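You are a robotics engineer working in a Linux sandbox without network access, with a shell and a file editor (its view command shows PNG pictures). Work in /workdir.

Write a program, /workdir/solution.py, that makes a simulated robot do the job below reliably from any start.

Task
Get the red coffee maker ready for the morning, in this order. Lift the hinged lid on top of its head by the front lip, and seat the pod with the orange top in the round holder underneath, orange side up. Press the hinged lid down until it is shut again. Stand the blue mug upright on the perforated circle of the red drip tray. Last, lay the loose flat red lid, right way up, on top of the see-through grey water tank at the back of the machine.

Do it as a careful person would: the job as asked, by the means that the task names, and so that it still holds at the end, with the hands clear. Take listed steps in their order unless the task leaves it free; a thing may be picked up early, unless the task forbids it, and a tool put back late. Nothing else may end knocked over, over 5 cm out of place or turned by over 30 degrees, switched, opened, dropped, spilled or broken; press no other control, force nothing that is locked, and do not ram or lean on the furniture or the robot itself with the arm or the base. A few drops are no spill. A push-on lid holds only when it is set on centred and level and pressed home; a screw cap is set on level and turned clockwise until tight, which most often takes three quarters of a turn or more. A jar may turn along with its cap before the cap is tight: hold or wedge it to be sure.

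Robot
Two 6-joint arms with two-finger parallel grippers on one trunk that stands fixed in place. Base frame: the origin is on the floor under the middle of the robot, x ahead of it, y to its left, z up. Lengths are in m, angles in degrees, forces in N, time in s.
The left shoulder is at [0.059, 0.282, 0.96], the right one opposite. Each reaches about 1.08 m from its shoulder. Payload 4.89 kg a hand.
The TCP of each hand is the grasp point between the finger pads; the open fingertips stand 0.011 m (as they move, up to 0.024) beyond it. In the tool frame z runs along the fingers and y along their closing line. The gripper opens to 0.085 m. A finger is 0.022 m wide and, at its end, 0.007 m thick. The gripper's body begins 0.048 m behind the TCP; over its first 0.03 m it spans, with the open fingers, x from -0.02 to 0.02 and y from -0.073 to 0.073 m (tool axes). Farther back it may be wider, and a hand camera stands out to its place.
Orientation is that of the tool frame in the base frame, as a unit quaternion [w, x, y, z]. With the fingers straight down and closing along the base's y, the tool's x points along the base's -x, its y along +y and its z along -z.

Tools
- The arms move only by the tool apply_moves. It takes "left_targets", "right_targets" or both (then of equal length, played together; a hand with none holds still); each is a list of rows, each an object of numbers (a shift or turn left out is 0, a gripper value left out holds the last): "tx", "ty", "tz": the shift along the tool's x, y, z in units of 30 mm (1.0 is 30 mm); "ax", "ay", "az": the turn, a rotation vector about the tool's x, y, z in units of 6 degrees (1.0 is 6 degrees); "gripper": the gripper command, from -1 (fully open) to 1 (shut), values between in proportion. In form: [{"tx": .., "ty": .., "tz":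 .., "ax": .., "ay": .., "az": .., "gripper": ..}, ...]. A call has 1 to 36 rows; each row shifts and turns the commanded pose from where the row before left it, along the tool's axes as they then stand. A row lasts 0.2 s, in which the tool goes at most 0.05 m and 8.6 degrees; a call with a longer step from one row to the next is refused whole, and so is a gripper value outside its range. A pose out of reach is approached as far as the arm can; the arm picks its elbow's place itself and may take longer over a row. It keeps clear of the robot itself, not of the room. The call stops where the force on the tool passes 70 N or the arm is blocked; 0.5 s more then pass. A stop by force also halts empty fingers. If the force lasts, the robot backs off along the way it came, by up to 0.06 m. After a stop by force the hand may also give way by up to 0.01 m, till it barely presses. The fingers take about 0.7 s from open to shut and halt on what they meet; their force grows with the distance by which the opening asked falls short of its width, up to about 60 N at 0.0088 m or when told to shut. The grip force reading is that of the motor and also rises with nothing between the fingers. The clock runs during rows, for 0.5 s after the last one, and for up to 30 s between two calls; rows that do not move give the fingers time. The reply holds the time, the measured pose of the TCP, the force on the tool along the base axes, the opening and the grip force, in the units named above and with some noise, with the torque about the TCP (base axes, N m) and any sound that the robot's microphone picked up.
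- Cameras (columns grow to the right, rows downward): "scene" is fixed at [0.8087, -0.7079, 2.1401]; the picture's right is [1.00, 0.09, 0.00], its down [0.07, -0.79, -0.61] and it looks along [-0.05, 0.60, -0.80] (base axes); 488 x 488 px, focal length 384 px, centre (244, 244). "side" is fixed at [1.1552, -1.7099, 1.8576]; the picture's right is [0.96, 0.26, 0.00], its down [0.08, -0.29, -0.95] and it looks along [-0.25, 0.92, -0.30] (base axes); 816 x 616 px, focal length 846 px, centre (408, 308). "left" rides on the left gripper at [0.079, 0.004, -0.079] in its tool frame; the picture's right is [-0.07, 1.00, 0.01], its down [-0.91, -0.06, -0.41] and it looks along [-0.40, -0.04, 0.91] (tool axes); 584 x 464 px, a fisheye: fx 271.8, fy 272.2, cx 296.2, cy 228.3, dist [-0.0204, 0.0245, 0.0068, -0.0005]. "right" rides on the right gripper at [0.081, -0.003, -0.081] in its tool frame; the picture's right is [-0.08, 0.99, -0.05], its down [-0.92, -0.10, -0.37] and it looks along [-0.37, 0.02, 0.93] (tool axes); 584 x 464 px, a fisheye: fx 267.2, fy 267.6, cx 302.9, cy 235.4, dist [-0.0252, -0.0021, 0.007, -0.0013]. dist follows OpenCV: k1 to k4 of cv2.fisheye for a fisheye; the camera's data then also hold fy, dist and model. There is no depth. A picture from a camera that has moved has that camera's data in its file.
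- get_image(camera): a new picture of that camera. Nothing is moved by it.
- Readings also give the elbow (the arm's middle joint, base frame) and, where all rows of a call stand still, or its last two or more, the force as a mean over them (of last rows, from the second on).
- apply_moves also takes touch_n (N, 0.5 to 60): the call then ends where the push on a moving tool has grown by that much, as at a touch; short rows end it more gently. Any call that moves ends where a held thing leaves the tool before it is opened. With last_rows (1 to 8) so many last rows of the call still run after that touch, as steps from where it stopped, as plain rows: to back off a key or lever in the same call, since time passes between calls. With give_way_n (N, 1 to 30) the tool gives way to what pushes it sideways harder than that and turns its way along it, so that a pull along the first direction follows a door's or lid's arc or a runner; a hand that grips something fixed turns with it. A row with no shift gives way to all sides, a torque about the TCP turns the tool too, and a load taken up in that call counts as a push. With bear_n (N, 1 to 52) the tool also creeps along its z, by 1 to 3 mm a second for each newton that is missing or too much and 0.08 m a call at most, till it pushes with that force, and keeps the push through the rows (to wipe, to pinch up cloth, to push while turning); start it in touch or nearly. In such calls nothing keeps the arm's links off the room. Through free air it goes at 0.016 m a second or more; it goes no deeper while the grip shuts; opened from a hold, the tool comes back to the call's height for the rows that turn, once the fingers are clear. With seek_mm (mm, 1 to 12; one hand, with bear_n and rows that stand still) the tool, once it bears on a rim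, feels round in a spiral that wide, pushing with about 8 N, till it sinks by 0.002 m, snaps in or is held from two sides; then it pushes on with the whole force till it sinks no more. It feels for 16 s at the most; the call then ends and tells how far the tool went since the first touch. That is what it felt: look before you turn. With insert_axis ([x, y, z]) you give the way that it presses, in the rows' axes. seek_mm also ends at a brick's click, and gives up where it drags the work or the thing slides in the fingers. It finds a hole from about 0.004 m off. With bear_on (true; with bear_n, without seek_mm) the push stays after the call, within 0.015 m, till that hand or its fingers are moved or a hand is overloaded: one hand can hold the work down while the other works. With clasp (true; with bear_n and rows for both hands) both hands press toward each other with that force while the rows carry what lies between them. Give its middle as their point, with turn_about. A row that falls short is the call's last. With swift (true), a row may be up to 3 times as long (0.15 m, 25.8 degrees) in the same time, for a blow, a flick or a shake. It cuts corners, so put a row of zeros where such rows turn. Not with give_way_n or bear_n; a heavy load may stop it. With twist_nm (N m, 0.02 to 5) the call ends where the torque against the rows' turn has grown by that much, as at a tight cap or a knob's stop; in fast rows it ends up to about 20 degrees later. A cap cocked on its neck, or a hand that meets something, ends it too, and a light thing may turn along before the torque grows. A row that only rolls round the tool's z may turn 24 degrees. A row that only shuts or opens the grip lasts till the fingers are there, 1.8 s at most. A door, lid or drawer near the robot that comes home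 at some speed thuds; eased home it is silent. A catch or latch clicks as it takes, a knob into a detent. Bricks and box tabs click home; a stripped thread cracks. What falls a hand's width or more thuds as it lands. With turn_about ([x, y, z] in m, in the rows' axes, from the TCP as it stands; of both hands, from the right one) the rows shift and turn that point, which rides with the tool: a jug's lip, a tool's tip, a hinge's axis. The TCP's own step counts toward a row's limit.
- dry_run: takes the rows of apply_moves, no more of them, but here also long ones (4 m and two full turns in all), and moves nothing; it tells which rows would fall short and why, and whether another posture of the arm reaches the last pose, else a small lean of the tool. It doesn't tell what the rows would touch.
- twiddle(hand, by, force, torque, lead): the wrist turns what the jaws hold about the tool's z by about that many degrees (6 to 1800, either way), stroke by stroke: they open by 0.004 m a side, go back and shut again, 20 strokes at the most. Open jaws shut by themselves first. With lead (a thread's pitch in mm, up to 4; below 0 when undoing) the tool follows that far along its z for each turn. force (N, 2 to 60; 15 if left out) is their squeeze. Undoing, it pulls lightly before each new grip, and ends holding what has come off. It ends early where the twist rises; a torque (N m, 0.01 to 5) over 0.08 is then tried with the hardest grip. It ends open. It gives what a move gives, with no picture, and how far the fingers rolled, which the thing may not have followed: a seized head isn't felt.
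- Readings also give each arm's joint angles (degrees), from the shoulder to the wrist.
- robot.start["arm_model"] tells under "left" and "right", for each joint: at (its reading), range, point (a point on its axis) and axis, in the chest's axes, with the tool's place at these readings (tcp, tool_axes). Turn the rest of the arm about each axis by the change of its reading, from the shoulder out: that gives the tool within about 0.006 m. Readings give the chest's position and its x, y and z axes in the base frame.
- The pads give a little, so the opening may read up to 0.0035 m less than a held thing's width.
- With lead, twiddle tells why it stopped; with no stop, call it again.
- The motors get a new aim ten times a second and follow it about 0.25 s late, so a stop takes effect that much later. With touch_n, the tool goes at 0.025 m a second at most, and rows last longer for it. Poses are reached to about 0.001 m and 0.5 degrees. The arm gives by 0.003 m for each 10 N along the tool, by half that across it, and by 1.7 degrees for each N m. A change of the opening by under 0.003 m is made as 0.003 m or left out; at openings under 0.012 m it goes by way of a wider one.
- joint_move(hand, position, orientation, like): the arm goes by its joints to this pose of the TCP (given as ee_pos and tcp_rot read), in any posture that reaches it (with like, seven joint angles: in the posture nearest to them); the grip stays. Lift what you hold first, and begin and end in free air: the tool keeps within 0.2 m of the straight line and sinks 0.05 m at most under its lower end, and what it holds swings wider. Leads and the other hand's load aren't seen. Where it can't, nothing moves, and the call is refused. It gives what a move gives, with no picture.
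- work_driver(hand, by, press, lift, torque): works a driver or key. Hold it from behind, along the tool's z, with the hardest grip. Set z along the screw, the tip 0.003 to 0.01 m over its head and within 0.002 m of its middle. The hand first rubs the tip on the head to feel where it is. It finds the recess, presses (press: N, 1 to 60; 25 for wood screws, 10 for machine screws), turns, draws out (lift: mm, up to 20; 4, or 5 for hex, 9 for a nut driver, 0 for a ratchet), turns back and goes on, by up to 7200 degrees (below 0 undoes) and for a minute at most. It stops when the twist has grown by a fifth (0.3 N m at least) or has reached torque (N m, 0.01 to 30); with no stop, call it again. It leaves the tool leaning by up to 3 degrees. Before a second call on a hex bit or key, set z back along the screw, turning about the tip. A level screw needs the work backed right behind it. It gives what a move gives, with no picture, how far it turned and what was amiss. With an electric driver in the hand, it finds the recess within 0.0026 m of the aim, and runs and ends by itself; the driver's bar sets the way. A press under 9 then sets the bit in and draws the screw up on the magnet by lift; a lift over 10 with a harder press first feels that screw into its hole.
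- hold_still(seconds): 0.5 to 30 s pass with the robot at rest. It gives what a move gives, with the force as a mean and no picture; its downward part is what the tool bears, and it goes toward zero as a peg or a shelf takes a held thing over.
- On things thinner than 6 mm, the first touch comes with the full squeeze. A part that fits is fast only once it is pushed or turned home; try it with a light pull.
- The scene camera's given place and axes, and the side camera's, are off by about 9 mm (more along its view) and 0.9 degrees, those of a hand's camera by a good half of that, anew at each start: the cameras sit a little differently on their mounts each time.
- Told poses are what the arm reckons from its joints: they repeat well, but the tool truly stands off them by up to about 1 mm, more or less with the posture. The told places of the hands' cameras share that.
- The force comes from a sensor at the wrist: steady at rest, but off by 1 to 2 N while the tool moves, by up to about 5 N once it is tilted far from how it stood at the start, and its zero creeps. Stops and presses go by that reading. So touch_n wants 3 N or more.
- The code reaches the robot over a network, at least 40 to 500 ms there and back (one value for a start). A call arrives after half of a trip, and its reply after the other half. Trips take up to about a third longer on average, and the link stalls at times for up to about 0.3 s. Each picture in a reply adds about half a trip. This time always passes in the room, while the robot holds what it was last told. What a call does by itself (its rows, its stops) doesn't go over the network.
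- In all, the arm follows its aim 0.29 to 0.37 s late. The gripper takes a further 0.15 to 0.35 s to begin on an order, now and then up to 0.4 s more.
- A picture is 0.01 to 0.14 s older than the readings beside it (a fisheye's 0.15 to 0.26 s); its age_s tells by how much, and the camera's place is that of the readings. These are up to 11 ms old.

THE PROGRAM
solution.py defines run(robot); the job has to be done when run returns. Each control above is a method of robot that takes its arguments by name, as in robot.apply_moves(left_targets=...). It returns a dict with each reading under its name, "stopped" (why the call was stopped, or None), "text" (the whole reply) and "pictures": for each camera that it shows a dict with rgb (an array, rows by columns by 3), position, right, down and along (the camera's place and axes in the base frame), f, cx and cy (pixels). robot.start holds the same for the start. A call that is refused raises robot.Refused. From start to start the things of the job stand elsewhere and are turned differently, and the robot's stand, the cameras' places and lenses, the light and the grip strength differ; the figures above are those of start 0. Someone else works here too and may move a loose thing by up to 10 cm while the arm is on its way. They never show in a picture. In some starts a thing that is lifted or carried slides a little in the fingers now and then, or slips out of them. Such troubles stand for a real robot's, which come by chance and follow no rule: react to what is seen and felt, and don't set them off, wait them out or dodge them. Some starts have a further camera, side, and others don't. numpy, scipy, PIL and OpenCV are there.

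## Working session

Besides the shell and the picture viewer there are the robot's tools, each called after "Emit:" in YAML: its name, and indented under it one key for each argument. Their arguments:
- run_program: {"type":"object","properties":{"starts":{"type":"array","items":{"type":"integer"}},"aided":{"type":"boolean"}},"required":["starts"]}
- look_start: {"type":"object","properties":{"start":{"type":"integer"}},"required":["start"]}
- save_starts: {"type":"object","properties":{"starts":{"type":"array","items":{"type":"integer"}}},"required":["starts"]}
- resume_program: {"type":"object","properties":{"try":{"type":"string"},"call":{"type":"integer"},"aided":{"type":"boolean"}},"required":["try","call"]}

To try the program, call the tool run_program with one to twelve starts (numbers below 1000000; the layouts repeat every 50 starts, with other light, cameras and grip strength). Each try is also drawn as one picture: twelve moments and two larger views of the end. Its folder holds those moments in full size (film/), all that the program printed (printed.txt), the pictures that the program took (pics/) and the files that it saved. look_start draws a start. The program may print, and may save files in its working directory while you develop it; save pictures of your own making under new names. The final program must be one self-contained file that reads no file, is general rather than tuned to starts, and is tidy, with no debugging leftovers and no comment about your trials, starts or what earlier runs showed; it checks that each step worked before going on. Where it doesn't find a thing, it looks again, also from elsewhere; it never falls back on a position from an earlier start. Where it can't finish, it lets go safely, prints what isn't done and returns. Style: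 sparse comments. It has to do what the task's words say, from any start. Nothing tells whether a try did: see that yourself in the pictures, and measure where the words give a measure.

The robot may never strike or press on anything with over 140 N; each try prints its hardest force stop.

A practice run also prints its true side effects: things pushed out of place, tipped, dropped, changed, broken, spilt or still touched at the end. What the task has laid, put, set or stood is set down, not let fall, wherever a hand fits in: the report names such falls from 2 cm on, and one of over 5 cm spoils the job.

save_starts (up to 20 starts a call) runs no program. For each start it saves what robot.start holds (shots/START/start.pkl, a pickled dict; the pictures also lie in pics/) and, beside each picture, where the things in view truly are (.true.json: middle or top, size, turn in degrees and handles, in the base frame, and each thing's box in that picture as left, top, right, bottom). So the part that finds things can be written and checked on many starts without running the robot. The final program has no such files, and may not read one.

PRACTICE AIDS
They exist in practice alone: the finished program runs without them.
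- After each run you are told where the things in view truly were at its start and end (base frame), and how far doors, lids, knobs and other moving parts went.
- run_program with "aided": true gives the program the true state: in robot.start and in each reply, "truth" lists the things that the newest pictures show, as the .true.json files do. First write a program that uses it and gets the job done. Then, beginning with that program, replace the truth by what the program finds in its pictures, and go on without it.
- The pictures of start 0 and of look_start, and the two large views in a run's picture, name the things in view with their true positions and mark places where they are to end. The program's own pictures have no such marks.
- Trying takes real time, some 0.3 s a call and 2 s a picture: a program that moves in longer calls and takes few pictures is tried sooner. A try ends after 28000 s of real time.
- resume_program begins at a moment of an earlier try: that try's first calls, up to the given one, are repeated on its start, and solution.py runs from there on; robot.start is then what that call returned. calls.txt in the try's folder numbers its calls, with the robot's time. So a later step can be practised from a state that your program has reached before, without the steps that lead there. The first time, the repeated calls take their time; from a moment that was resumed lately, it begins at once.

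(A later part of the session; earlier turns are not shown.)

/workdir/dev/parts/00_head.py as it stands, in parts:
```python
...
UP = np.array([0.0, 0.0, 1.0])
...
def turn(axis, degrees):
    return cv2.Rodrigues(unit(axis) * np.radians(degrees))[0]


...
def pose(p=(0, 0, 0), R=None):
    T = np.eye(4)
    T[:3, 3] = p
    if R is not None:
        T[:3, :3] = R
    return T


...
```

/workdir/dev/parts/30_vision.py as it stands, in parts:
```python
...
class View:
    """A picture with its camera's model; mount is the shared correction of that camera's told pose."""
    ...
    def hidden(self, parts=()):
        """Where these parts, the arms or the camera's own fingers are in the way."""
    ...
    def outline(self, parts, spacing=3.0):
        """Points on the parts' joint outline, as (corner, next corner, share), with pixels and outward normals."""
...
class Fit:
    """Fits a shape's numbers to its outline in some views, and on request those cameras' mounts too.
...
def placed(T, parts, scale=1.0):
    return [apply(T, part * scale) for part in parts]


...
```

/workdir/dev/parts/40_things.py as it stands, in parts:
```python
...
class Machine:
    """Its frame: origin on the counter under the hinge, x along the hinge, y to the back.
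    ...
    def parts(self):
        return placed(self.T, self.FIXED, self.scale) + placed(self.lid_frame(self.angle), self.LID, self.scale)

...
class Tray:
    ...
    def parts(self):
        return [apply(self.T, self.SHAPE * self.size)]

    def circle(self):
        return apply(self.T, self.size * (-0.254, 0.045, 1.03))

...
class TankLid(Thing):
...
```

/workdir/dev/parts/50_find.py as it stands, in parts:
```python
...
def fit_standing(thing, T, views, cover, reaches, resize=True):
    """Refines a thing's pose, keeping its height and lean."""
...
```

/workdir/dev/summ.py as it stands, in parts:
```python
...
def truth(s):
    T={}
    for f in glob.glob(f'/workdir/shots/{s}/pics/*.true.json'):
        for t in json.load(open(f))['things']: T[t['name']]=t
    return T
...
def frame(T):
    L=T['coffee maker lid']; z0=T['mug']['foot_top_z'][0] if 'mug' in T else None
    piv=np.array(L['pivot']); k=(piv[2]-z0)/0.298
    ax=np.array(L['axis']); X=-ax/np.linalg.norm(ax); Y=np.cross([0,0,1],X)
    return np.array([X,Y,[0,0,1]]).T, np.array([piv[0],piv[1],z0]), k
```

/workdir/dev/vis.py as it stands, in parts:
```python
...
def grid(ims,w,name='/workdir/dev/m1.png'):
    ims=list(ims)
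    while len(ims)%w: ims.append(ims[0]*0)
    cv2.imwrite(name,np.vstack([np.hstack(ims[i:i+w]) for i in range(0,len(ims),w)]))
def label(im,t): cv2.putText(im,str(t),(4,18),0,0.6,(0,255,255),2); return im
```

```bash
cd /workdir/dev; cat parts/50_find.py parts/60_job.py
```

```text
# ---------------------------------------------------------------- finding things in pictures

def blobs(mask, least):
    """The pixels (column, row) of each patch, largest first."""
    count, labels, stats, _ = cv2.connectedComponentsWithStats(mask.astype(np.uint8))
    order = [i for i in 1 + np.argsort(-stats[1:, 4]) if stats[i, 4] >= least]
    return [np.argwhere(labels == i)[:, ::-1] for i in order[:25]]


def agreement(view, parts, colour, hidden):
    """Pixels of the parts that have the colour, less those that don't."""
    shown = (view.paint(parts) > 0) & (hidden < 0.5) & (view.rgb[..., 0] > 6)
    return float((2 * view.mask(colour)[shown] - 1).sum())


def guess_machine(view):
    """The machine as one view shows it; its distance rests on its usual size."""
    red = cv2.morphologyEx(view.mask("red"), cv2.MORPH_OPEN, np.ones((3, 3), np.uint8))
    red = cv2.morphologyEx(red, cv2.MORPH_CLOSE, np.ones((9, 9), np.uint8))
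    eye, best = view.camera()[:3, 3], (0.0, None)
    for pixels in blobs(red, 900)[:3]:
        target = np.zeros_like(red, bool)
        target[pixels[:, 1], pixels[:, 0]] = True
        ray = view.rays(pixels.mean(0))
        for yaw in range(-180, 180, 12):
            middle = eye + ray * 0.25 * view.focal[0] / np.sqrt(len(pixels))
            for _ in range(3):
                machine = Machine([*(middle - 0.17 * UP), yaw, 0.98, 0.0])
                drawn = view.paint(machine.parts()[:5] + Tray(machine).parts())
                m = cv2.moments(drawn, True)
                if not m["m00"]:
                    break
                off = (ray - view.rays([m["m10"] / m["m00"], m["m01"] / m["m00"]])) * np.linalg.norm(middle - eye)
                middle = eye + (middle + off - eye) * np.sqrt(m["m00"] / len(pixels))
            score = (target & (drawn > 0)).sum() / (target | (drawn > 0)).sum()
            if score > best[0] and 0.55 < machine.counter < 1.3:
                best = score, machine
    return best[1] if best[0] > 0.6 else None


def range_machine(machine, first, second):
    """Slides and scales the machine along the first view's sight until the second view agrees."""
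    eye, hidden = first.camera()[:3, 3], second.hidden()
    options = [Machine([*(eye + (machine.values[:3] - eye) * k / machine.scale), machine.yaw, k, machine.angle])
               for k in np.arange(0.8, 1.2, 0.008)]
    return max(options, key=lambda m: agreement(second, m.parts() + Tray(m).parts(), "red", hidden))


def find_lid_angle(machine, views):
    """The machine with its hinged lid as the views show it."""
    options = [Machine([*machine.values[:5], angle]) for angle in range(0, 85, 4)]
    hidden = [view.hidden(machine.parts()[:3] + Tray(machine).parts()) for view in views]
    return max(options, key=lambda m: sum(agreement(v, m.parts()[3:], "red", h) for v, h in zip(views, hidden)))


def fit_machine(machine, tray, views, spread, reaches, cameras=(), cover=()):
    def shape(values):
        return Machine(values).parts()

    def behind_tank(view):
        tank = cv2.erode(view.paint([machine.at(Machine.TANK * (1.08, 1.05, -0.24) + Machine.TANK_TOP * (1, 1, 0))]), None)
        return np.maximum(view.hidden(tray.parts() + list(cover)), cv2.dilate(tank, None, iterations=3))

    fit = Fit([(view, "red", shape, behind_tank(view)) for view in views], machine.values, spread, reaches, cameras)
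    return Machine(fit.values), fit


def fit_tray(machine, tray, views, search=False):
    def shape(values):
        return Tray(machine, values).parts()

    terms = [(view, "red", shape, view.hidden(machine.parts() + machine.tank())) for view in views]
    values = tray.values
    if search:
        def misfit(change):
            parts = shape(tray.values + np.concatenate([change, np.zeros(3)]))
            return -sum(agreement(view, parts, "red", hidden) for view, _, _, hidden in terms)

        simplex = np.vstack([np.zeros(3), np.diag([0.025, 0.025, 15.0])])
        change = minimize(misfit, np.zeros(3), method="Nelder-Mead", options={"initial_simplex": simplex, "maxfev": 70}).x
        values = values + np.concatenate([change, np.zeros(3)])
    fit = Fit(terms, values, [0.01, 0.01, 6.0] + [0.004 if search else 0.0003] * 3, (10, 7, 5, 3, 3))
    return Tray(machine, fit.values), fit


def fit_standing(thing, T, views, cover, reaches, resize=True):
    """Refines a thing's pose, keeping its height and lean."""
    def state(v):
        return pose(T[:3, 3] + (v[0], v[1], 0), turn(UP, v[2]) @ T[:3, :3]), v[3:]

    spread = [0.02, 0.02, 15.0, *thing.size_spread * (1.0 if resize else 0.02)]
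    fit = Fit(thing.terms(views, state, cover), [0, 0, 0, *thing.size], spread, reaches)
    fit.T, fit.size = state(fit.values)
    return fit


def find_thing(thing, view, machine, tray):
    """The best fit of the thing, standing on the counter, to a patch of its colour."""
    cover = machine.parts() + machine.tank() + tray.parts() if thing.colour == "red" else []
    mask = cv2.morphologyEx(view.mask(thing.colour), cv2.MORPH_CLOSE, np.ones((3, 3), np.uint8))
    eye, fits = view.camera()[:3, 3], []
    for pixels in blobs(mask * (view.hidden(cover) < 0.5), 25):
        points = view.on_plane(pixels, machine.counter + thing.seen_at)[:, :2]
        middle, sides, angle = cv2.minAreaRect((points * 1000).astype(np.float32))
        place = np.array([*np.array(middle) / 1000, machine.counter])
        ratio = np.sort(sides)[::-1] / 1000 / thing.extent
        if not machine.on_counter(place) or ratio.min() < 0.4 or ratio.max() > 1.9:
            continue
        reach = np.clip(0.3 * thing.extent[1] * view.focal[0] / np.linalg.norm(place - eye), 4, 30)
        T = pose(place, turn(UP, angle + 90 * (sides[1] > sides[0])))
        fit = fit_standing(thing, T, [view], cover, np.geomspace(reach, 2.5, 7), resize=view.tcp is not None)
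        if fit.share > thing.least_share and fit.count > 12:
            fits.append(fit)
    return max(fits, key=lambda fit: fit.share * np.sqrt(fit.count), default=None)


def hints(thing, view, machine, tray):
    """Places on the counter where the view shows some of the thing's colour."""
    cover = machine.parts() + machine.tank() + tray.parts() if thing.colour == "red" else []
    mask = view.mask(thing.colour) * (cv2.dilate(view.hidden(cover), None, iterations=4) < 0.5)
    patches = [view.on_plane(pixels, machine.counter + thing.seen_at) for pixels in blobs(mask, 14)]
    return [p.mean(0) for p in patches if machine.on_counter(p.mean(0)) and np.ptp(p, axis=0).max() < 1.8 * thing.extent[0]]


def turn_to_handle(mug, T, views):
    """The mug's pose turned about its axis to where the views show the handle."""
    hidden = [view.hidden(placed(T, mug.parts(mug.size))) for view in views]
    bow = mug.handle()
    handle = [np.vstack([a + block((-4, -6, -4), (4, 6, 4)) / 1000, b + block((-4, -6, -4), (4, 6, 4)) / 1000])
              for a, b in zip(bow, bow[1:])]
    weights = [(np.linalg.norm(view.told[:3, 3] - T[:3, 3]) / view.focal[0]) ** 2 for view in views]
    return max((T @ pose(R=turn(UP, yaw)) for yaw in range(0, 360, 5)),
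               key=lambda U: sum(w * agreement(v, placed(U, handle), "blue", h) for v, h, w in zip(views, hidden, weights)))


# ---------------------------------------------------------------- the job

def shortfall(value, wanted):
    """0 at or above the wanted value, rising to 1 at zero."""
    return np.clip(1 - value / wanted, 0, None) ** 2


def backed(T, distance):
    return T @ pose((0, 0, -distance))


class Job:
    def __init__(self, robot):
        self.robot = robot
        self.reply = dict(robot.start)
        self.mounts = {name: np.zeros(6) for name in ("scene", *SIDES)}
        self.arms = {side: Arm(side, self) for side in SIDES}
        self.machine = self.tray = self.main = None
        self.things = []

    def call(self, control, **arguments):
        try:
            reply = getattr(self.robot, control)(**arguments)
        except self.robot.Refused as refusal:
            raise Trouble(f"{control} was refused: {refusal}") from refusal
        self.reply.update(reply)
        return reply

    def space(self, without=None, lid=True):
        space = Space()
        chest = pose(self.reply["chest position"])
        space.add(chest, (-0.2, -0.6, -1.0), (0.2, 0.6, -0.14))
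        space.add(chest, (-0.2, -0.1, -1.0), (0.1, 0.1, 0.75))
        if self.machine is not None:
            self.machine.add_to(space, lid)
            self.tray.add_to(space)
        for thing in self.things:
            if thing is not without and thing.T is not None:
                thing.add_to(space)
        return space

    def park(self, arm):
        if np.abs(arm.joints[1:5] - REST[1:5]).max() > 3:
            options = np.array([(swing, *REST[1:]) for swing in (-10, -25, 5, -40)])
            clear = arm.clearance(options, self.space(), alone=True)
            arm.travel(options[np.argmax(np.minimum(clear, 0.06))], self.space())

    def nearest_arms(self, point):
        return sorted(self.arms.values(), key=lambda arm: np.linalg.norm(arm.kin.base - point))

    # ------------------------------------------------------------ looking

    def picture(self, name):
        picture = self.call("get_image", camera=name)["pictures"][name]
        balls = []
        for arm in self.arms.values():
            centres, radii = arm.kin.balls(arm.joints, hand_balls(arm.gap))
            balls += list(np.column_stack([centres[0], radii + 0.005])[:ARM_BALLS + 3 if arm.side == name else None])
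        arm = self.arms.get(name)
        return View(name, picture, self.mounts[name], arm and arm.tcp, arm and arm.gap, balls)

    def viewpoint(self, arm, target, azimuth, elevation, distance, margin=0.035, unlike=()):
        """(cost, joint angles) for the reachable view of the target that is nearest to the wanted one."""
        wanted = level(azimuth) * np.cos(np.radians(elevation)) + UP * np.sin(np.radians(elevation))
        rolls = np.array([pose(R=turn(UP, roll) @ turn((1, 0, 0), -11)) for roll in range(0, 360, 30)]) @ inverse(arm.eye)
        poses, costs = [], []
        for a in azimuth + np.array([0, -15, 15, -32, 32, -55, 55]):
            for e in np.clip(elevation + np.array([0, -12, 12, -26]), 0, 85):
                R = tool_axes(a + 180, 90 - e)
                for factor in (1.0, 0.85, 1.25, 1.6):
                    poses.append(pose(target - R[:, 2] * distance * factor, R) @ rolls)
                    costs += [np.linalg.norm(R[:, 2] + wanted) * 3 + abs(np.log(factor)) * 4] * len(rolls)
        poses = np.vstack(poses)
        clear, q = arm.rate(poses, self.space(), hand_balls(FULL_GAP))
        costs = costs + np.abs(q - arm.joints).max(1) / 150 + shortfall(arm.kin.slack(q), 12)
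        for view in unlike:
            costs += np.clip(poses[:, :3, 0] @ view.tcp[:3, 0], 0, 1) * 1.2
        costs[clear < margin] = np.inf
        return costs.min(), q[np.argmin(costs)]

    def look(self, arm, target, azimuth, elevation, distance, **options):
        """A picture of the target from about that direction, or None if the arm can't get there."""
        cost, q = self.viewpoint(arm, target, azimuth, elevation, distance, **options)
        if not np.isfinite(cost):
            return None
        self.park(arm.other)
        arm.travel(q, self.space(), gap=FULL_GAP)
        return self.picture(arm.side)

    def look_from_base(self, target, elevation, distance, swing=0.0, arms=None, **options):
        for arm in arms or self.nearest_arms(target):
            view = self.look(arm, target, heading(arm.kin.base - target) + swing, elevation, distance, **options)
            if view is not None:
                return view
        return None

    def first_sight(self):
        for name in ("scene", "side", *SIDES):
            if name in self.robot.start["pictures"]:
                view = self.picture(name)
                machine = guess_machine(view)
                if machine is not None:
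                    return machine, view
        raise Trouble("no camera shows the coffee maker")

    def survey(self):
        """Measures the machine and the tray, and with them how the cameras truly sit."""
        self.machine, first = self.first_sight()
        self.tray = Tray(self.machine)
        middle = (0.02, -0.02, 0.17)
        self.main = arm = self.nearest_arms(self.machine.at(middle))[0]
        views = [first, self.look_from_base(self.machine.at(middle), 35, 0.52, margin=0.09)]
        if views[1] is None:
            raise Trouble("no hand can get a view of the coffee maker")
        self.machine = range_machine(self.machine, *views)
        self.machine = find_lid_angle(self.machine, views)
        loose = [0.03, 0.03, 0.03, 8.0, 0.04, 5.0]
        self.machine, _ = fit_machine(self.machine, Tray(self.machine), views, loose, (20, 15, 11, 8, 6, 5))
        self.tray = Tray(self.machine)
        target = self.machine.at(middle)
        for hand, swing, elevation, distance in ((arm, -20, 15, 0.36), (arm, 5, 58, 0.38), (arm, 50, 25, 0.36),
                                                 (arm.other, -15, 35, 0.4), (arm.other, 15, 15, 0.4)):
            unlike = [view for view in views if view.name == hand.side][-2:]
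            view = self.look_from_base(target, elevation, distance, swing, [hand], unlike=unlike)
            views += [view] if view is not None else []
        self.machine = find_lid_angle(self.machine, views)
        for reaches in ((16, 12, 9, 7, 5), (5, 4, 3, 2.5, 2.5)):
            self.machine, fit = fit_machine(self.machine, self.tray, views, loose, reaches, list(self.mounts))
            self.tray, _ = fit_tray(self.machine, Tray(self.machine), views, search=True)
        self.note("survey", fit)
        if fit.share < 0.4:
            raise Trouble("the pictures don't fit the coffee maker's shape")
        self.things = self.pod, self.mug, self.tank_lid = [kind(self.machine.scale) for kind in (Pod, Mug, TankLid)]
        for thing in self.things:
            fits = [fit for view in views if (fit := find_thing(thing, view, self.machine, self.tray))]
            if fits:
                thing.T = max(fits, key=lambda fit: fit.count).T

    def recheck_machine(self, views, cover=(), lid_moved=False):
        """It stands loose, so its place is measured anew."""
        if lid_moved:
            self.machine = find_lid_angle(self.machine, views)
        for reaches, spread in (((7, 5, 3, 2.5), 0.001), ((35, 25, 18, 12, 8, 5, 3, 2.5), 0.02)):
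            spreads = [spread, spread, 1e-5, 400 * spread, 1e-5, 4.0]
            machine, fit = fit_machine(self.machine, self.tray, views, spreads, reaches, cover=cover)
            if fit.share > 0.45:
                self.machine = machine
                self.note("recheck", fit)
                return
        self.note("recheck failed", fit)

    def check_lid(self):
        """The hinged lid's angle."""
        target = self.machine.at((0, -0.04, 0.28))
        view = self.look(self.main, target, self.machine.yaw - 155, 12, 0.3)
        self.recheck_machine([self.picture("scene"), view or self.picture(self.main.side)], lid_moved=True)
        return self.machine.angle

    def likely_places(self, thing):
        for name in ("scene", *SIDES):
            view = self.picture(name)
            fit = find_thing(thing, view, self.machine, self.tray)
            if fit:
                yield fit.T[:3, 3]
            if name == "scene" and thing.T is not None:
                yield thing.T[:3, 3]
            yield from hints(thing, view, self.machine, self.tray)[:2]
        for v in (-0.35, -0.65, -0.95, -0.1, 0.2):
            yield apply(self.machine.along_counter, np.array([-0.12, v, 0]) * self.machine.scale)

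    def locate(self, thing):
        """Finds the thing on the counter and measures it from close by."""
        for tries, place in enumerate(self.likely_places(thing)):
            swing = (0, 35, -35)[tries % 3]
            for _ in range(2):
                target = np.array([*place[:2], self.machine.counter + thing.seen_at])
                view = self.look_from_base(target, 48, 0.29, swing)
                fit = view and find_thing(thing, view, self.machine, self.tray)
                if not fit:
                    break
                thing.T, moved, place = fit.T, np.linalg.norm((fit.T[:3, 3] - place)[:2]), fit.T[:3, 3]
                if moved < 0.08:
                    break
            if fit:
                if thing is self.mug:
                    views = [view, self.look_from_base(target, 25, 0.27, swing + 40, [self.arms[view.name]]) or view]
                    fit = fit_standing(thing, fit.T, views, [], (9, 6, 4, 3, 2.5))
                    thing.size = fit.size
                    thing.T = turn_to_handle(thing, fit.T, views + [self.picture("scene")])
                self.note("located", fit, thing)
                return
        thing.T = None
        raise Trouble(f"the {thing.name} is nowhere to be seen")

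    # ------------------------------------------------------------ the hinged lid

    def plan_sweep(self, point, contact, gap, rolls, angles, pitches):
        """Tool poses that keep a point of the fingers on a point of the lid while it turns.

        The tool comes in from the front left and is pitched about the hinge's direction;
        pitches holds (first, last, cost) options. contact gives the finger point from the tool's axes.
        """
        m, arm, best = self.machine, self.main, (np.inf, None)
        space, hand = self.space(lid=False), hand_balls(gap, tips=False)
        lid = Space()
        lid.add(np.eye(4), (-0.049, -0.124, 0.297), (0.049, 0.0, 0.345), 0.025, m.scale)
        frames = [m.lid_frame(angle) for angle in angles]
        for azimuth in range(20, 101, 10):
            for roll in rolls:
                R = tool_axes(azimuth, 90, roll)
                for first, last, cost in pitches:
                    poses = [pose(apply(F, point * m.scale), m.T[:3, :3] @ turn((-1, 0, 0), pitch) @ R) @ pose(-contact(R))
                             for F, pitch in zip(frames, np.linspace(first, last, len(angles)))]
                    clear, q = arm.rate([backed(poses[0], 0.05), *poses, backed(poses[-1], 0.05)], space, hand)
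                    if clear.min() < 0.004 or np.abs(np.diff(q, axis=0)).max() > 45:
                        continue
                    off_lid = min((lid.distance(apply(inverse(F) @ T, hand[:5, :3])) - hand[:5, 3]).min()
                                  for F, T in zip(frames, poses))
                    cost += abs(azimuth - 70) / 30 + 2 * shortfall(arm.kin.slack(q).min(), 12)
                    cost += 2 * shortfall(min(off_lid, clear.min()), 0.02)
                    if off_lid > 0.004 and cost < best[0]:
                        best = cost, poses, (azimuth, roll, first, last, off_lid, clear.min())
        if best[1] is None:
            raise Trouble("the hinged lid is out of reach")
        self.note("sweep", best[2])
        return best[1]

    def sweep_lid(self, poses, gap, limit):
        arm = self.main
        arm.travel(backed(poses[0], 0.05), self.space(), gap=gap)
        blocked = arm.follow(poses[:1], 0.025, touch_n=4)
        self.note("in", blocked, arm.force)
        if not blocked:
            blocked = arm.follow(poses[1:], 0.025, touch_n=limit)
        self.note("swept", blocked, arm.force)
        return blocked

    def open_lid(self):
        """Hooks a finger under the front of the lid to lift it, then raises it from below by the fingertips."""
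        arm, fork, limit = self.main, 0.03, 10
        angle = self.machine.angle
        for _ in range(6):
            if angle > 69:
                return
            self.park(arm.other)
            if angle < 25:
                def under_bar(R):
                    lift = Machine.BAR_RADIUS * self.machine.scale + 0.003 - fork / 2
                    return np.array([0, lift * np.sign(R[2, 1]), tip_reach(fork) - (0.0105 - 0.011 * abs(R[1, 0])) / R[1, 2]])

                pitches = [(angle + 43, last, (80 - last) / 25) for last in (80, 70, 62)]
                poses = self.plan_sweep(Machine.BAR, under_bar, fork, (-90, 90), np.linspace(angle, 42, 9), pitches)
                self.sweep_lid(poses, fork, limit)
                limit = min(2 * limit, 55)
            else:
                def on_tips(R):
                    return np.array([0.009 * R[1, 0] / max(abs(R[1, 0]), 0.2), -0.002 * np.sign(R[2, 1]), tip_reach(0)])

                pitches = [(pitch, pitch, abs(pitch - 10) / 20) for pitch in (10, 0, -10)]
                poses = self.plan_sweep(Machine.OVERHANG, on_tips, 0, (-90, 90), np.linspace(angle - 4, 76, 9), pitches)
                self.sweep_lid(poses, 0, 8)
            arm.follow([backed(arm.tcp, 0.05)], 0.06)
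            angle = self.check_lid()
        raise Trouble("the hinged lid does not open")

    def shut_lid(self):
        """Leads the lid down with the side of the shut fingers and presses it home."""
        def on_side(R):
            return np.array([-np.sign(R[2, 0]) * (0.011 + Machine.BAR_RADIUS * self.machine.scale), 0, tip_reach(0) - 0.015])

        arm, angle = self.main, self.machine.angle
        for press in (8, 16, 30, 50):
            self.park(arm.other)
            top = angle + 7
            pitches = [(max(top + lead, 5), 5, (20 - lead) / 25) for lead in (15, 0, -15, -30, -42)]
            poses = self.plan_sweep(Machine.BAR, on_side, 0, (0, 180), np.linspace(top, 5, 14), pitches)
            if not self.sweep_lid(poses, 0, max(press, 10)):
                home = self.machine.at(Machine.BAR) - apply(self.machine.lid_frame(5), Machine.BAR * self.machine.scale)
                stopped = arm.follow([shifted(poses[-1], home), shifted(poses[-1], home - UP * (0.002 + 0.00025 * press))],
                                     0.01, touch_n=press)
                self.note("pressed", stopped, arm.force, arm.tcp[2, 3] - poses[-1][2, 3] - home[2])
            arm.follow([shifted(arm.tcp, UP * 0.012), backed(shifted(arm.tcp, UP * 0.015), 0.05)], 0.06)
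            angle = self.check_lid()
            if angle < 1.5:
                return
        raise Trouble("the hinged lid does not stay shut")
```

```bash
cd /workdir/dev; cat parts/70_carry.py x_dbg.py lib.py vis.py summ.py build.sh
```

```text
    # ------------------------------------------------------------ carrying

    def load_of(self, thing, held):
        balls = thing.balls()
        return np.column_stack([apply(held, balls[:, :3]), balls[:, 3]])

    def carry_path(self, arm, thing, held, start, end):
        """Tool poses that take the held thing from start to end, low over the counter for as long as may be."""
        space, grasp = self.space(without=thing), inverse(held)
        hand = np.vstack([hand_balls(thing.width), self.load_of(thing, held)])

        def coordinates(T):
            return np.concatenate([T[:3, 3] * 100, np.degrees(rotvec(T[:3, :3] @ end[:3, :3].T))])

        def tool_poses(line):
            T = np.tile(np.eye(4), (len(line), 1, 1))
            T[:, :3, 3] = line[:, :3] / 100
            T[:, :3, :3] = Rotation.from_rotvec(line[:, 3:], degrees=True).as_matrix() @ end[:3, :3]
            return T @ grasp

        def clearance(line):
            return arm.rate(tool_poses(line), space, hand)[0]

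        first, last = coordinates(start), coordinates(end)
        if clearance(np.array([first, last])).min() < -0.004:
            return None
        stops = [first, last]
        if end[2, 3] - start[2, 3] > 0.1:
            outward = unit((arm.kin.base - end[:3, 3]) * (1, 1, 0))
            for distance in (11, 16, 22):
                high = last + np.concatenate([outward * distance, np.zeros(3)])
                low = np.concatenate([high[:2], first[2:3], high[3:]])
                if clearance(line_between(low, high)).min() > 0.028:
                    stops = [first, low, high, last]
                    break
        lower = np.min(stops, 0) - (15, 15, 0, 0, 0, 25)
        upper = np.max(stops, 0) + (15, 15, 18, 0, 0, 25)
        corners = [first]
        for a, b in zip(stops, stops[1:]):
            path = find_path(clearance, a, b, lower, upper, 0.025)
            if path is None:
                return None
            corners += path[1:]
        return list(tool_poses(np.vstack([line_between(a, b)[1:] for a, b in zip(corners, corners[1:])])))

    def grasp_options(self, thing, source, goals, rise):
        """(cost, arm, grasp, index of the goal) for each way to take the thing and set it down, best first."""
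        space, options = self.space(without=thing), []
        grasps, costs = map(np.array, zip(*thing.grasps()))

        def rate(arm, poses, gap, height):
            stages = np.stack([poses, poses @ pose((0, 0, -HOVER)), pose(UP * height) @ poses], 1)
            usable = np.flatnonzero(~np.isnan(arm.kin.solve(stages)[:, 0]).reshape(-1, 3).any(1))
            clear, q = arm.rate(stages[usable], space, hand_balls(gap, tips=False))
            clear, q = clear.reshape(-1, 3).min(1), q.reshape(-1, 3, 6)
            cost = 3 * shortfall(clear, 0.02) + 3 * shortfall(arm.kin.slack(q).min(1), 14)
            good = (clear > 0.003) & (np.ptp(q, axis=1).max(1) < 50)
            return usable[good], cost[good], q[good, 0]

        for arm in self.arms.values():
            picks, pick_cost, pick_q = rate(arm, source @ grasps, thing.open_gap, LIFT)
            ends, end_cost, end_q = rate(arm, (goals[None] @ grasps[picks, None]).reshape(-1, 4, 4), thing.free_gap, rise)
            for end, cost, q in zip(ends, end_cost, end_q):
                i, goal = divmod(end, len(goals))
                swing = np.abs(q - pick_q[i]).max()
                if swing < 170:
                    options.append((costs[picks[i]] + pick_cost[i] + cost + swing / 90, arm, grasps[picks[i]], goal))
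        return sorted(options, key=lambda option: option[0])

    def plan_transfer(self, thing, source, goals, rise):
        options = self.grasp_options(thing, source, np.array(goals), rise)
        for option in options[:3] + options[3::max(len(options) // 12, 1)][:6]:
            _, arm, grasp, goal = option
            if self.carry_path(arm, thing, inverse(grasp), shifted(source, UP * LIFT), shifted(goals[goal], UP * rise)):
                return option
        return None

    def plan_stopover(self, thing, goals, rise):
        """A free spot on the counter from which the thing can be taken to its goal, and the way there."""
        m, space, spots = self.machine, self.space(without=thing), []
        for u in (-0.2, -0.12, -0.04):
            for v in (-0.3, -0.4, -0.5):
                place = apply(m.along_counter, np.array([u, v, 0]) * m.scale)
                around = place + np.vstack([CIRCLE * r * (thing.extent[0] / 2 + 0.01) for r in (0.3, 0.65, 1.0)])
                if space.distance(around + UP * 0.025).min() > 0.024:
                    spots += [pose(place, turn(UP, yaw)) for yaw in thing.stopover_yaws]
        ranked = []
        for spot in spots:
            onward = self.grasp_options(thing, spot, np.array(goals), rise)[:1]
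            alike = [spot @ pose(R=turn(UP, yaw)) for yaw in thing.symmetry]
            there = onward and self.grasp_options(thing, thing.T, np.array(alike), LIFT)[:1]
            if there:
                ranked.append((2 * onward[0][0] + there[0][0], alike))
        for _, alike in sorted(ranked, key=lambda entry: entry[0])[:8]:
            plan = self.plan_transfer(thing, thing.T, alike, LIFT)
            if plan and self.plan_transfer(thing, alike[0], goals, rise):
                return plan, alike[plan[3]]
        return None, None

    def pick(self, arm, thing, grasp):
        """Takes and lifts the thing; gives its pose in the tool frame."""
        self.park(arm.other)
        arm.travel(backed(thing.T @ grasp, HOVER), self.space(), gap=thing.open_gap)
        hover = arm.tcp
        fit = fit_standing(thing, thing.T, [self.picture(arm.side)], [], (22, 15, 10, 6, 4, 3), resize=False)
        self.note("hover", fit, apart(fit.T, thing.T))
        if fit.share < thing.least_share or apart(fit.T, thing.T)[0] > 0.012:
            raise Trouble(f"the {thing.name} is no longer where it was")
        thing.T = fit.T if thing is self.tank_lid else pose(fit.T[:3, 3], thing.T[:3, :3])
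        self.note("pick", thing)
        arm.follow([backed(thing.T @ grasp, 0.04)], 0.1)
        stopped = arm.follow([thing.T @ grasp], 0.025, touch_n=4)
        self.note("down", stopped, arm.force, apart(arm.tcp, thing.T @ grasp))
        if apart(arm.tcp, thing.T @ grasp)[0] > 0.005:
            arm.follow([hover], 0.08)
            raise Trouble(f"the fingers met something on the way to the {thing.name}")
        held = inverse(arm.tcp) @ thing.T
        arm.grip(thing.hold_gap)
        self.note("gripped", arm.gap, arm.read("gripper_force"), arm.force)
        arm.follow([shifted(arm.tcp, UP * LIFT)], 0.06)
        return self.check_hold(arm, thing, held)[0]

    def check_hold(self, arm, thing, held):
        """The thing's pose in the tool frame as a new picture shows it, and that picture."""
        view, tcp = self.picture(arm.side), arm.tcp
        pinch = pose((0, 0, tip_reach(thing.width) - 0.01))

        def state(v):
            return tcp @ pinch @ pose(v[:3], cv2.Rodrigues(np.radians(v[3:]))[0]) @ inverse(pinch) @ held, thing.size

        fit = Fit(thing.terms([view], state), np.zeros(6), thing.play, (25, 18, 12, 8, 5, 4, 3))
        self.note("hold", fit, fit.values, arm.gap, arm.read("gripper_force"), arm.force, (thing, state(fit.values)[0]))
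        if fit.share < 0.6 * thing.least_share or arm.gap < 0.001:
            arm.grip(thing.open_gap)
            arm.follow([backed(arm.tcp, 0.03)], 0.06)
            raise Trouble(f"the {thing.name} is not in the hand")
        return inverse(tcp) @ state(fit.values)[0], view

    def lower(self, arm, thing, goal, held, rise):
        """Lowers the thing until it bears; gives how far above its goal that was."""
        arm.follow([shifted(goal, UP * rise) @ inverse(held)], 0.06)
        stopped = arm.follow([shifted(goal, UP * (thing.drop + 0.004)) @ inverse(held)], 0.02, touch_n=4)
        if not stopped:
            stopped = arm.follow([shifted(goal, UP * (thing.drop - 0.003)) @ inverse(held)], 0.005, touch_n=3)
        thing.T = arm.tcp @ held
        self.note("lowered", stopped, arm.force, thing.T[:3, 3] - goal[:3, 3], thing)
        return thing.T[2, 3] - goal[2, 3]

    def release(self, arm, thing):
        arm.grip(thing.free_gap)
        arm.follow([backed(arm.tcp, HOVER)], 0.06)

    def transfer(self, thing, goal_now, rise):
        """Takes the thing from the counter to goal_now(view), by way of a stopover if no single grasp serves."""
        for _ in range(3):
            self.locate(thing)
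            turns = [pose(R=turn(UP, yaw)) for yaw in thing.yaws]
            goals = [goal_now(None) @ T for T in turns]
            plan, stopover = self.plan_transfer(thing, thing.T, goals, rise), None
            if plan is None:
                plan, stopover = self.plan_stopover(thing, goals, rise)
            if plan is None:
                raise Trouble(f"no grasp takes the {thing.name} to its place")
            cost, arm, grasp, chosen = plan
            self.note("plan", thing.name, cost, arm.side, stopover is not None, 180 - lean_of(grasp), grasp[2, 0] > 0)
            held = self.pick(arm, thing, grasp)
            goal, height = (goals[chosen], rise) if stopover is None else (stopover, LIFT)
            path = self.carry_path(arm, thing, held, arm.tcp @ held, shifted(goal, UP * height))
            if path is None:
                self.lower(arm, thing, thing.T, held, LIFT)
                self.release(arm, thing)
                raise Trouble(f"there is no free way for the {thing.name}")
            stopped = arm.follow(path, 0.15, 30)
            self.note("carried", stopped)
            held, view = self.check_hold(arm, thing, held)
            if stopover is None:
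                thing.T = arm.tcp @ held
                goal = goal_now(view) @ turns[chosen]
            self.lower(arm, thing, goal, held, height)
            self.release(arm, thing)
            if stopover is None:
                return arm
        raise Trouble(f"the {thing.name} can't be brought within reach")

    def pod_goal(self, view):
        if view is not None:
            self.recheck_machine([view], placed(self.pod.T, self.pod.parts(None)))
        return pose(self.machine.at(Machine.HOLDER), self.machine.T[:3, :3])

    def mug_goal(self, view):
        return pose(self.tray.circle(), self.machine.T[:3, :3])

    def tank_goal(self, view):
        return pose(self.machine.at(Machine.TANK_TOP - UP * TankLid.SKIRT), self.machine.T[:3, :3])

    def work(self):
        self.survey()
        self.open_lid()
        self.transfer(self.pod, self.pod_goal, 0.055)
        self.check_lid()
        self.shut_lid()
        self.transfer(self.mug, self.mug_goal, 0.014)
        self.transfer(self.tank_lid, self.tank_goal, 0.025)
        self.look_from_base(self.machine.at(Machine.TANK_TOP), 20, 0.22, -20)
        for arm in self.arms.values():
            self.park(arm)


import pickle, time, traceback
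np.set_printoptions(precision=4,suppress=True,linewidth=200)
NAMES={'pod':'mild coffee pod','mug':'mug','tank lid':'water tank lid'}
class DJob(Job):
    def __init__(self,robot):
        self.truth={}; self.shots=[]; self.ncall=0; self.logf=open('log.txt','w'); self.take(robot.start); self.events=[]
        super().__init__(robot)
    def take(self,r):
        t=r.get('truth') or []
        if isinstance(t,dict): t=t.get('things',[])
        seen=set()
        for x in t:
            if x['name'] in seen: continue
            if x['name']=='mug' and 'mug' in self.truth and np.abs(np.sort(x['size'])-np.sort(self.mugsize)).max()>0.0015 and x['tilt']==0 and np.linalg.norm(np.array(x['centre'])-self.truth['mug']['centre'])>0.1: continue
            if x['name']=='mug' and 'mug' not in self.truth: self.mugsize=x['size']
            seen.add(x['name']); self.truth[x['name']]=x
    def call(self,control,**kw):
        self.ncall+=1
        r=super().call(control,**kw); self.take(r)
        for l in r['text'].split('\n'):
            if any(w in l for w in ('sound','click','thud','heard')): self.note('SOUND',l)
        if r.get('stopped') and 'as much as was asked' not in r['stopped']: self.note('STOP',r['stopped'])
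        return r
    def picture(self,name):
        v=super().picture(name); v.index=len(self.shots)
        self.shots.append(dict(name=name,picture=self.reply['pictures'][name],tcp=v.tcp,gap=v.gap,arms=v.arms,truth=dict(self.truth),call=self.ncall,
            machine=None if self.machine is None else self.machine.values,tray=None if self.tray is None else self.tray.values,things=[(t.T,t.size) for t in self.things]))
        return v
    def err(self,th,T):
        t=self.truth.get(NAMES[th.name])
        if t is None or T is None: return f'{th.name} at {np.round(T[:3,3],3)} lean {lean_of(T):.0f} {th.size}' if T is not None else ''
        c=apply(T,(0.02*th.k if th.name=='mug' else 0,0,th.height/2)); dy=wrap(heading(T[:,0])-t['yaw'])
        return f"{th.name} err {np.round((c-t['centre'])*1000,1)} yaw {0 if th.name=='pod' else wrap(2*dy)/2 if th.name!='mug' else dy:.1f} lean {lean_of(T):.1f}/{t['tilt']}"+(f" size {np.round((th.size*(2,1)-t['size'][1:])*1000,1)}" if th.name=='mug' else '')
    def note(self,what,*a):
        out=[]
        for x in a:
            if isinstance(x,Fit): out.append(f'fit {x.share:.2f}/{x.count}')
            elif isinstance(x,Thing): out.append(self.err(x,x.T))
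            elif isinstance(x,tuple) and len(x) and isinstance(x[0],Thing): out.append(self.err(*x))
            elif isinstance(x,str): out.append('TOUCH' if 'as much as was asked' in x else x[:160])
            elif x is None or isinstance(x,(bool,np.bool_)): out.append(str(x))
            else: out.append(' '.join(str(np.round(np.array(x,float),4)).split()))
        if what in ('survey','recheck','recheck failed'):
            m=self.machine; L=self.truth.get('coffee maker lid')
            out.append(f'angle {m.angle:.1f}')
            if L: out.append(f"/{L['now']} err {np.round((m.at(m.HINGE)-L['pivot'])*1000,1)} yaw {wrap(m.yaw-heading(-np.array(L['axis']))):.1f}")
            elif what!='survey': out.append(f'moved {np.round((m.values-self.m0)[[0,1,3]]*(1000,1000,1),1)}')
            if what=='survey':
                self.m0=m.values
                if L: out.append(f"z0 {(m.counter-self.truth['mug']['foot_top_z'][0])*1000:.1f} circle {np.round((self.tray.circle()-self.truth['drip tray']['top'])*1000,1)}")
                else: out.append(str(m.values))
        print(f"[{self.ncall} p{len(self.shots)-1} {self.reply['t']:.0f}s]",what,*out,file=self.logf,flush=True)

def run(robot):
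    job=DJob(robot)
    try:
        job.work()
    except Exception:
        print(traceback.format_exc()[-700:]); job.note('CRASH',traceback.format_exc().strip().split('\n')[-1])
    pickle.dump(dict(shots=job.shots,mounts=job.mounts),open('shots.pkl','wb'))
import sys,glob,pickle; sys.path.insert(0,'/workdir/dev')
import vis
from summ import truth,frame
exec(compile(''.join(open(f).read() for f in sorted(glob.glob('/workdir/dev/parts/*.py'))),'ALL','exec'))
import pickle,cv2,numpy as np,sys,glob
np.set_printoptions(precision=4,suppress=True,linewidth=200)
def camT(p):
    T=np.eye(4); T[:3,:3]=np.array([p['right'],p['down'],p['along']]).T; T[:3,3]=p['position']; return T
def proj(p,P,T=None):
    T=camT(p) if T is None else T
    c=(P-T[:3,3])@T[:3,:3]
    if 'dist' in p:
        r=np.hypot(c[...,0],c[...,1])+1e-12; th=np.arctan2(r,c[...,2]); d=p['dist']; t2=th*th
        s=th*(1+t2*(d[0]+t2*(d[1]+t2*(d[2]+t2*d[3]))))/r
    else: s=1/c[...,2]
    return np.stack([c[...,0]*s*p['f']+p['cx'],c[...,1]*s*p.get('fy',p['f'])+p['cy']],-1)
def crop(p,target,half,n=480,up=(0,0,1),T=None):
    T=camT(p) if T is None else T
    z=target-T[:3,3]; D=np.linalg.norm(z); z=z/D; x=np.cross(z,up); x/=np.linalg.norm(x); y=np.cross(z,x)
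    g=np.linspace(-half,half,n); P=target+g[None,:,None]*x+g[:,None,None]*y
    uv=proj(p,P,T).astype('f4')-0.5
    im=cv2.remap(p['rgb'],uv[...,0],uv[...,1],cv2.INTER_CUBIC)[:,:,::-1].copy()
    def to(Q):
        c=np.asarray(Q)-T[:3,3]; return (np.stack([c@x,c@y],-1)/(c@z)[...,None]*D+half)/(2*half)*(n-1)
    return im,to
def grid(ims,w,name='/workdir/dev/m1.png'):
    ims=list(ims)
    while len(ims)%w: ims.append(ims[0]*0)
    cv2.imwrite(name,np.vstack([np.hstack(ims[i:i+w]) for i in range(0,len(ims),w)]))
def label(im,t): cv2.putText(im,str(t),(4,18),0,0.6,(0,255,255),2); return im
import pickle,json,glob,numpy as np,os
def truth(s):
    T={}
    for f in glob.glob(f'/workdir/shots/{s}/pics/*.true.json'):
        for t in json.load(open(f))['things']: T[t['name']]=t
    return T
if __name__=='__main__':
  for s in range(50):
    if not os.path.exists(f'shots/{s}'): continue
    T=truth(s); st=pickle.load(open(f'shots/{s}/start.pkl','rb'))
    print('==',s,list(st['pictures']),st['left_ee_pos'],st['pictures']['scene']['position'],st['pictures']['scene']['f'],st['pictures']['scene']['rgb'].shape,st['pictures']['left']['rgb'].shape,st['pictures']['left']['f'])
    for k,t in T.items():
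        print('   ',k,{a:b for a,b in t.items() if a not in('name','box','tilt','moves')}, t.get('tilt') or '')
def frame(T):
    L=T['coffee maker lid']; z0=T['mug']['foot_top_z'][0] if 'mug' in T else None
    piv=np.array(L['pivot']); k=(piv[2]-z0)/0.298
    ax=np.array(L['axis']); X=-ax/np.linalg.norm(ax); Y=np.cross([0,0,1],X)
    return np.array([X,Y,[0,0,1]]).T, np.array([piv[0],piv[1],z0]), k
#!/bin/bash
# usage: build.sh file...   (concatenates into solution.py)
cd /workdir/dev; cat "$@" > /workdir/solution.py; python3 -m py_compile /workdir/solution.py
```

```bash
cd /workdir/dev; cat ../runs/006_start13/log.txt | cut -c1-260; cat > show.py <<'E'
import sys
from lib import *
def load(run):
    return pickle.load(open(glob.glob(f'/workdir/runs/{run}*/shots.pkl')[0],'rb'))
def view_of(D,i):
    s=D['shots'][i]; return View(s['name'],s['picture'],D['mounts'].get(s['name'],np.zeros(6)),s['tcp'],s['gap'],s['arms'])
if __name__=='__main__':
    D=load(sys.argv[1]); ims=[]
    for i in map(int,sys.argv[2:]):
        im=D['shots'][i]['picture']['rgb'][:,:,::-1].copy()
        im=cv2.resize(im,(584,464)); ims.append(vis.label(im,f"{i} {D['shots'][i]['name']}"))
    vis.grid(ims,min(3,len(ims)) if len(ims)!=4 else 2)
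E
python3 show.py 006_start13 24 25 28 29
```

```text
[15 p6 37s] survey fit 0.63/900 angle 0.7 /-0.0 err [-1.3  0.8  0.1] yaw 0.4 z0 0.0 circle [-1.9  1.4 -1.6]
[16 p6 44s] sweep [ 60. -90. 43.7333 80. 0.0575 0.0664]
[18 p6 53s] in None [-0.9 0.6 2. ]
[19 p6 59s] swept None [-1.3 0. 0. ]
[23 p8 66s] recheck fit 0.55/245 angle 40.5 /40.4 err [-1.4  0.7  0.1] yaw 0.4
[23 p8 66s] sweep [ 60. -90. 10. 10. 0.049 0.0622]
[25 p8 74s] in None [-0.6 0.3 2.7]
[26 p8 79s] swept None [-0.3 -0.1 1.9]
[30 p10 85s] recheck fit 0.54/249 angle 74.7 /75.5 err [-1.7  0.6  0.1] yaw 0.3
[34 p12 96s] located fit 0.95/37 pod err [ 0.4  0.2 -0.4] yaw 0.0 lean 0.0/0
[34 p12 96s] plan pod 1.6154 left False 45.0 True
[37 p13 107s] hover fit 0.67/51 [0.0022 1.7616]
[37 p13 107s] pick pod err [-1.8 -0.2 -0.4] yaw 0.0 lean 0.0/0
[39 p13 112s] down None [-1.5 0.8 1. ] [0.0003 0.0913]
[40 p13 115s] gripped 0.0471 16.8 [-1.9 0.7 0.7]
[42 p14 118s] hold fit 1.00/73 [ 0.0032 -0.0001 -0.003 0.1412 -0.3503 0.4546] 0.0471 16.7 [-1.3 0.8 1. ] pod err [-1.8 -0.4  4.1] yaw 0.0 lean 0.5/0
[43 p14 124s] carried None
[44 p15 124s] hold fit 0.84/62 [ 0.002 -0.0003 -0.0013 0.097 1.1884 -0.6424] 0.0471 16.6 [-1.2 0.8 1.6] pod err [-1.5 -0.2  6.2] yaw 0.0 lean 1.3/1
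[44 p15 124s] recheck fit 0.55/220 angle 76.2 /75.5 err [-1.6  0.3  0.1] yaw 0.2
[46 p15 130s] lowered TOUCH [-0.8 0.4 2.6] [-0.0008 0.0001 0.0153] pod err [-1.8  0.2  6.8] yaw 0.0 lean 0.1/1
[51 p17 138s] recheck fit 0.62/282 angle 75.2 /75.5 err [-1.5  0.5  0.1] yaw 0.3
[51 p17 138s] sweep [50. 0. 97.199 5. 0.0397 0.0569]
[53 p17 150s] in None [-1.6 0.7 0.4]
[55 p17 160s] swept None [-1.6 1.3 2.2]
[56 p17 163s] SOUND heard: click
[56 p17 163s] pressed TOUCH [-1.1 1.2 3.7] -0.0004
[60 p19 168s] recheck fit 0.65/229 angle 0.1 /0.2 err [-1.4  0.6  0.1] yaw 0.1
[67 p23 181s] located fit 0.40/153 mug err [0.5 0.3 0. ] yaw 4.2 lean 0.0/0 size [0.2 2.1]
[67 p23 181s] plan mug 4.151 right False 63.0 False
[69 p24 186s] hover fit 0.35/89 [0.0014 1.7021]
[69 p24 186s] pick mug err [-0.5 -0.5  0. ] yaw 4.2 lean 0.0/0 size [0.2 2.1]
[71 p24 191s] down None [-5.2 -3.8 5.3] [0.0011 0.4239]
[72 p24 193s] gripped 0.0103 28.4 [-5.7 -3.5 5.9]
[74 p25 195s] hold fit 0.54/148 [-0.0028 0.0032 -0.0012 -0.325 4.3173 -2.7534] 0.0103 27.5 [-4.4 -3.6 1.8] mug err [-1.  -1.5  2.2] yaw -3.4 lean 5.0/0 size [0.2 2.1]
[75 p25 202s] carried None
[76 p26 202s] hold fit 0.31/83 [-0.0011 0.0014 0. 2.3781 -1.782 -3.2638] 0.0099 27.7 [-5.3 -4.7 2.3] mug err [-1.  -1.5  1.5] yaw -2.2 lean 4.3/6 size [0.2 2.1]
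[78 p26 206s] lowered TOUCH [-4.2 -4.6 3.1] [0.0001 0. 0.006 ] mug err [-1.2 -0.8  1.4] yaw -2.2 lean 0.2/6 size [0.2 2.1]
[83 p28 214s] located fit 1.00/114 tank lid err [ 0.8  1.  -1.2] yaw 0.9 lean 0.0/0
[83 p28 214s] plan tank lid 0.286 right True 0.0 False
[85 p29 222s] hover fit 0.52/76 [0.0035 1.1857]
[85 p29 222s] CRASH <run_path>.Trouble: the tank lid is no longer where it was
```

View /workdir/dev/m1.png

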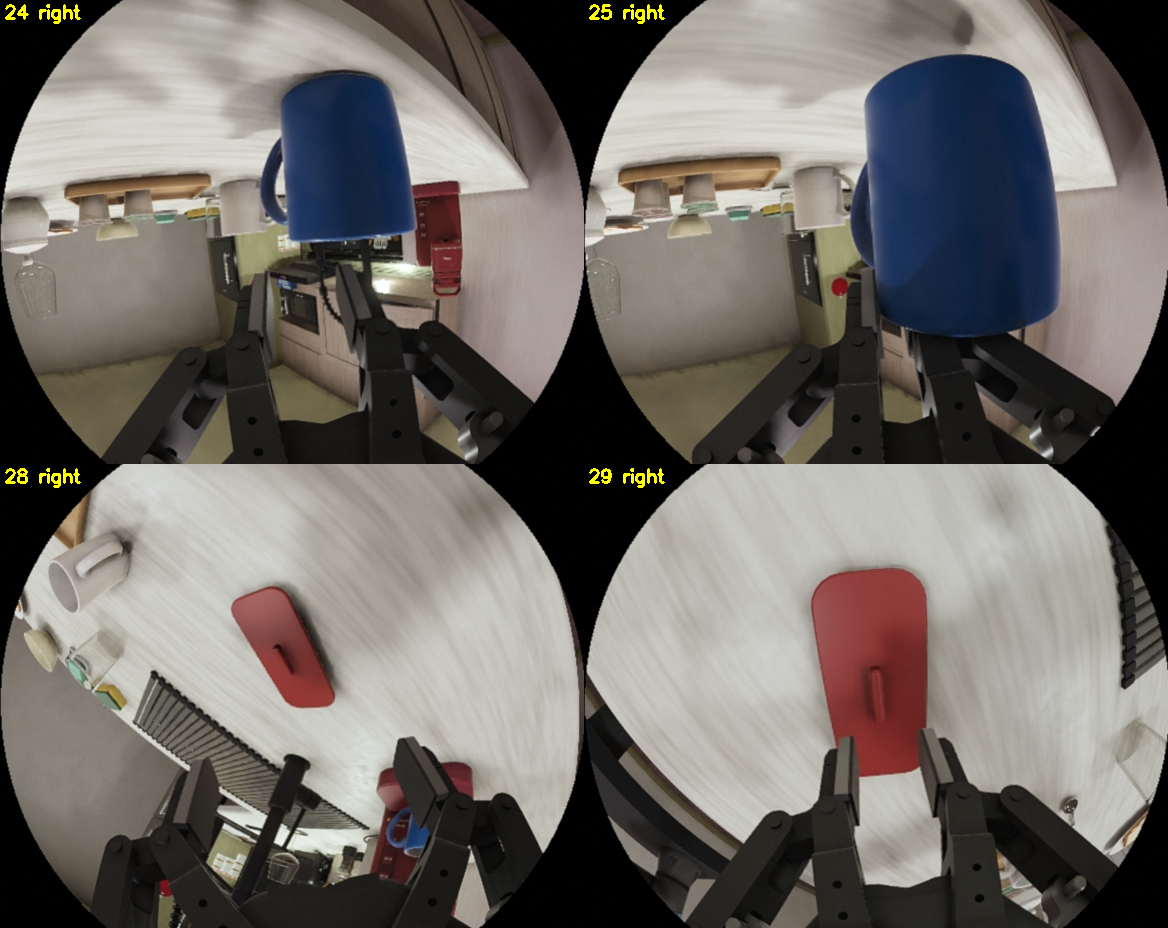

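```bash
cd /workdir/dev; cat > t1.py <<'E'
from show import *
D=load('006_start13'); print(D['mounts'])
s=D['shots'][29]; m=Machine(s['machine']); th=TankLid(m.scale); T=s['things'][2][0]
print(s['truth']['water tank lid'], m.scale, m.counter)
ims=[]
for i in (28,29):
    v=view_of(D,i); print(D['shots'][i]['picture'].get('age_s'))
    fit=fit_standing(th,T,[v],[],(22,15,10,6,4,3),resize=False)
    print(fit.share,fit.values,np.round(fit.error[::4],1))
    def state(x): return pose(T[:3,3]+x[:3],turn(UP,x[3])@T[:3,:3]),x[4:]
    def shape(x): return placed(state(x)[0],[th.plate*(x[4],x[5],1)])
    f=Fit([(v,'red',shape,v.hidden())],[0,0,0,0,1,1],[.01,.01,1e-5,10,.05,.05],(22,15,10,6,4,3,3))
    print(f.share,f.values,np.round(f.error[::4],1))
    im=D['shots'][i]['picture']['rgb'][:,:,::-1].copy(); im=cv2.resize(im,None,fx=2,fy=2)
    for p in v.outline(placed(fit.T,th.parts(None)))[3]: cv2.circle(im,tuple(np.round(p*2+0.5).astype(int)),1,(0,255,0),-1)
    ims.append(im[100:800,300:900])
vis.grid(ims,2)
for st in range(0,50,3):
    t=truth(st); R,o,k=frame(t); print(st,np.round(k,3),np.array(t['water tank lid']['size'])/k,np.array(t['water tank']['size'])/k,np.array(t['mild coffee pod']['size'])/k)
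E
python3 t1.py
```

```text
{'scene': array([-0.0034,  0.0003, -0.0026, -0.2305, -0.664 , -0.274 ]), 'left': array([ 0.0024, -0.0014,  0.0027, -0.511 ,  0.1896, -0.283 ]), 'right': array([ 0.0018, -0.0015,  0.0002,  0.0149,  0.0538,  0.1293])}
{'name': 'water tank lid', 'centre': [0.868, -0.141, 0.903], 'size': [0.163, 0.072, 0.023], 'yaw': 68.0, 'tilt': 0, 'foot_top_z': [0.891, 0.914]} 0.9834816122520301 0.8910076721676466
0.223
0.9912280701754386 [-0.     -0.     -0.0847] [ 0.2 -0.5 -0.1  0.1 -0.2 -1.3 -0.8  1.1  0.7  0.6  0.2  0.9  0.9  0.5 -0.2 -0.2 -0.8 -0.7 -0.4 -0.   0.   0.1  0.3  0.2  0.1  0.2  0.1  0.3  0.2]
0.9912280701754386 [ 0.0002  0.0004 -0.      0.0226  1.0076  0.991 ] [ 0.1 -0.4  0.   0.2 -0.1 -1.5 -0.5  0.4 -0.4  0.1  0.1 -0.2  0.4  0.3 -0.3 -0.3  0.1 -0.4  0.1  0.4 -0.  -0.1 -0.2 -0.2  0.   0.2 -0.1  0.   0.3]
0.217
0.5241379310344828 [-0.0035 -0.0003 -1.1857] [-2.9 -2.  -2.1 -2.2 -2.4  0.2  0.1 -0.2 -0.3 -0.7 -0.9 -1.3 -1.3 -1.9 -1.9 -1.5 -0.4  0.3  0.8  0.2  0.1  0.1 -0.3 -0.2  0.1  0.3 -0.7 -1.6 -2.  -1.9 -2.  -2.  -2.2 -2.5 -2.4 -2.1]
1.0 [-0.0034 -0.0019  0.     -0.4168  1.0152  1.0298] [-0.4 -0.2 -0.   0.1  0.1  0.1  0.3  0.   0.  -0.1 -0.1 -0.3 -0.2 -0.3 -0.3  0.2  0.7  0.9  0.5 -0.3 -0.3 -0.2 -0.3 -0.4  0.2  0.7  0.8 -0.2 -0.3 -0.4 -0.2 -0.   0.  -0.1 -0.   0.3  0.3]Traceback (most recent call last):
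  File "/workdir/dev/t1.py", line 19, in <module>
    t=truth(st); R,o,k=frame(t); print(st,np.round(k,3),np.array(t['water tank lid']['size'])/k,np.array(t['water tank']['size'])/k,np.array(t['mild coffee pod']['size'])/k)
                                                                                                         ~^^^^^^^^^^^^^^
KeyError: 'water tank'
```

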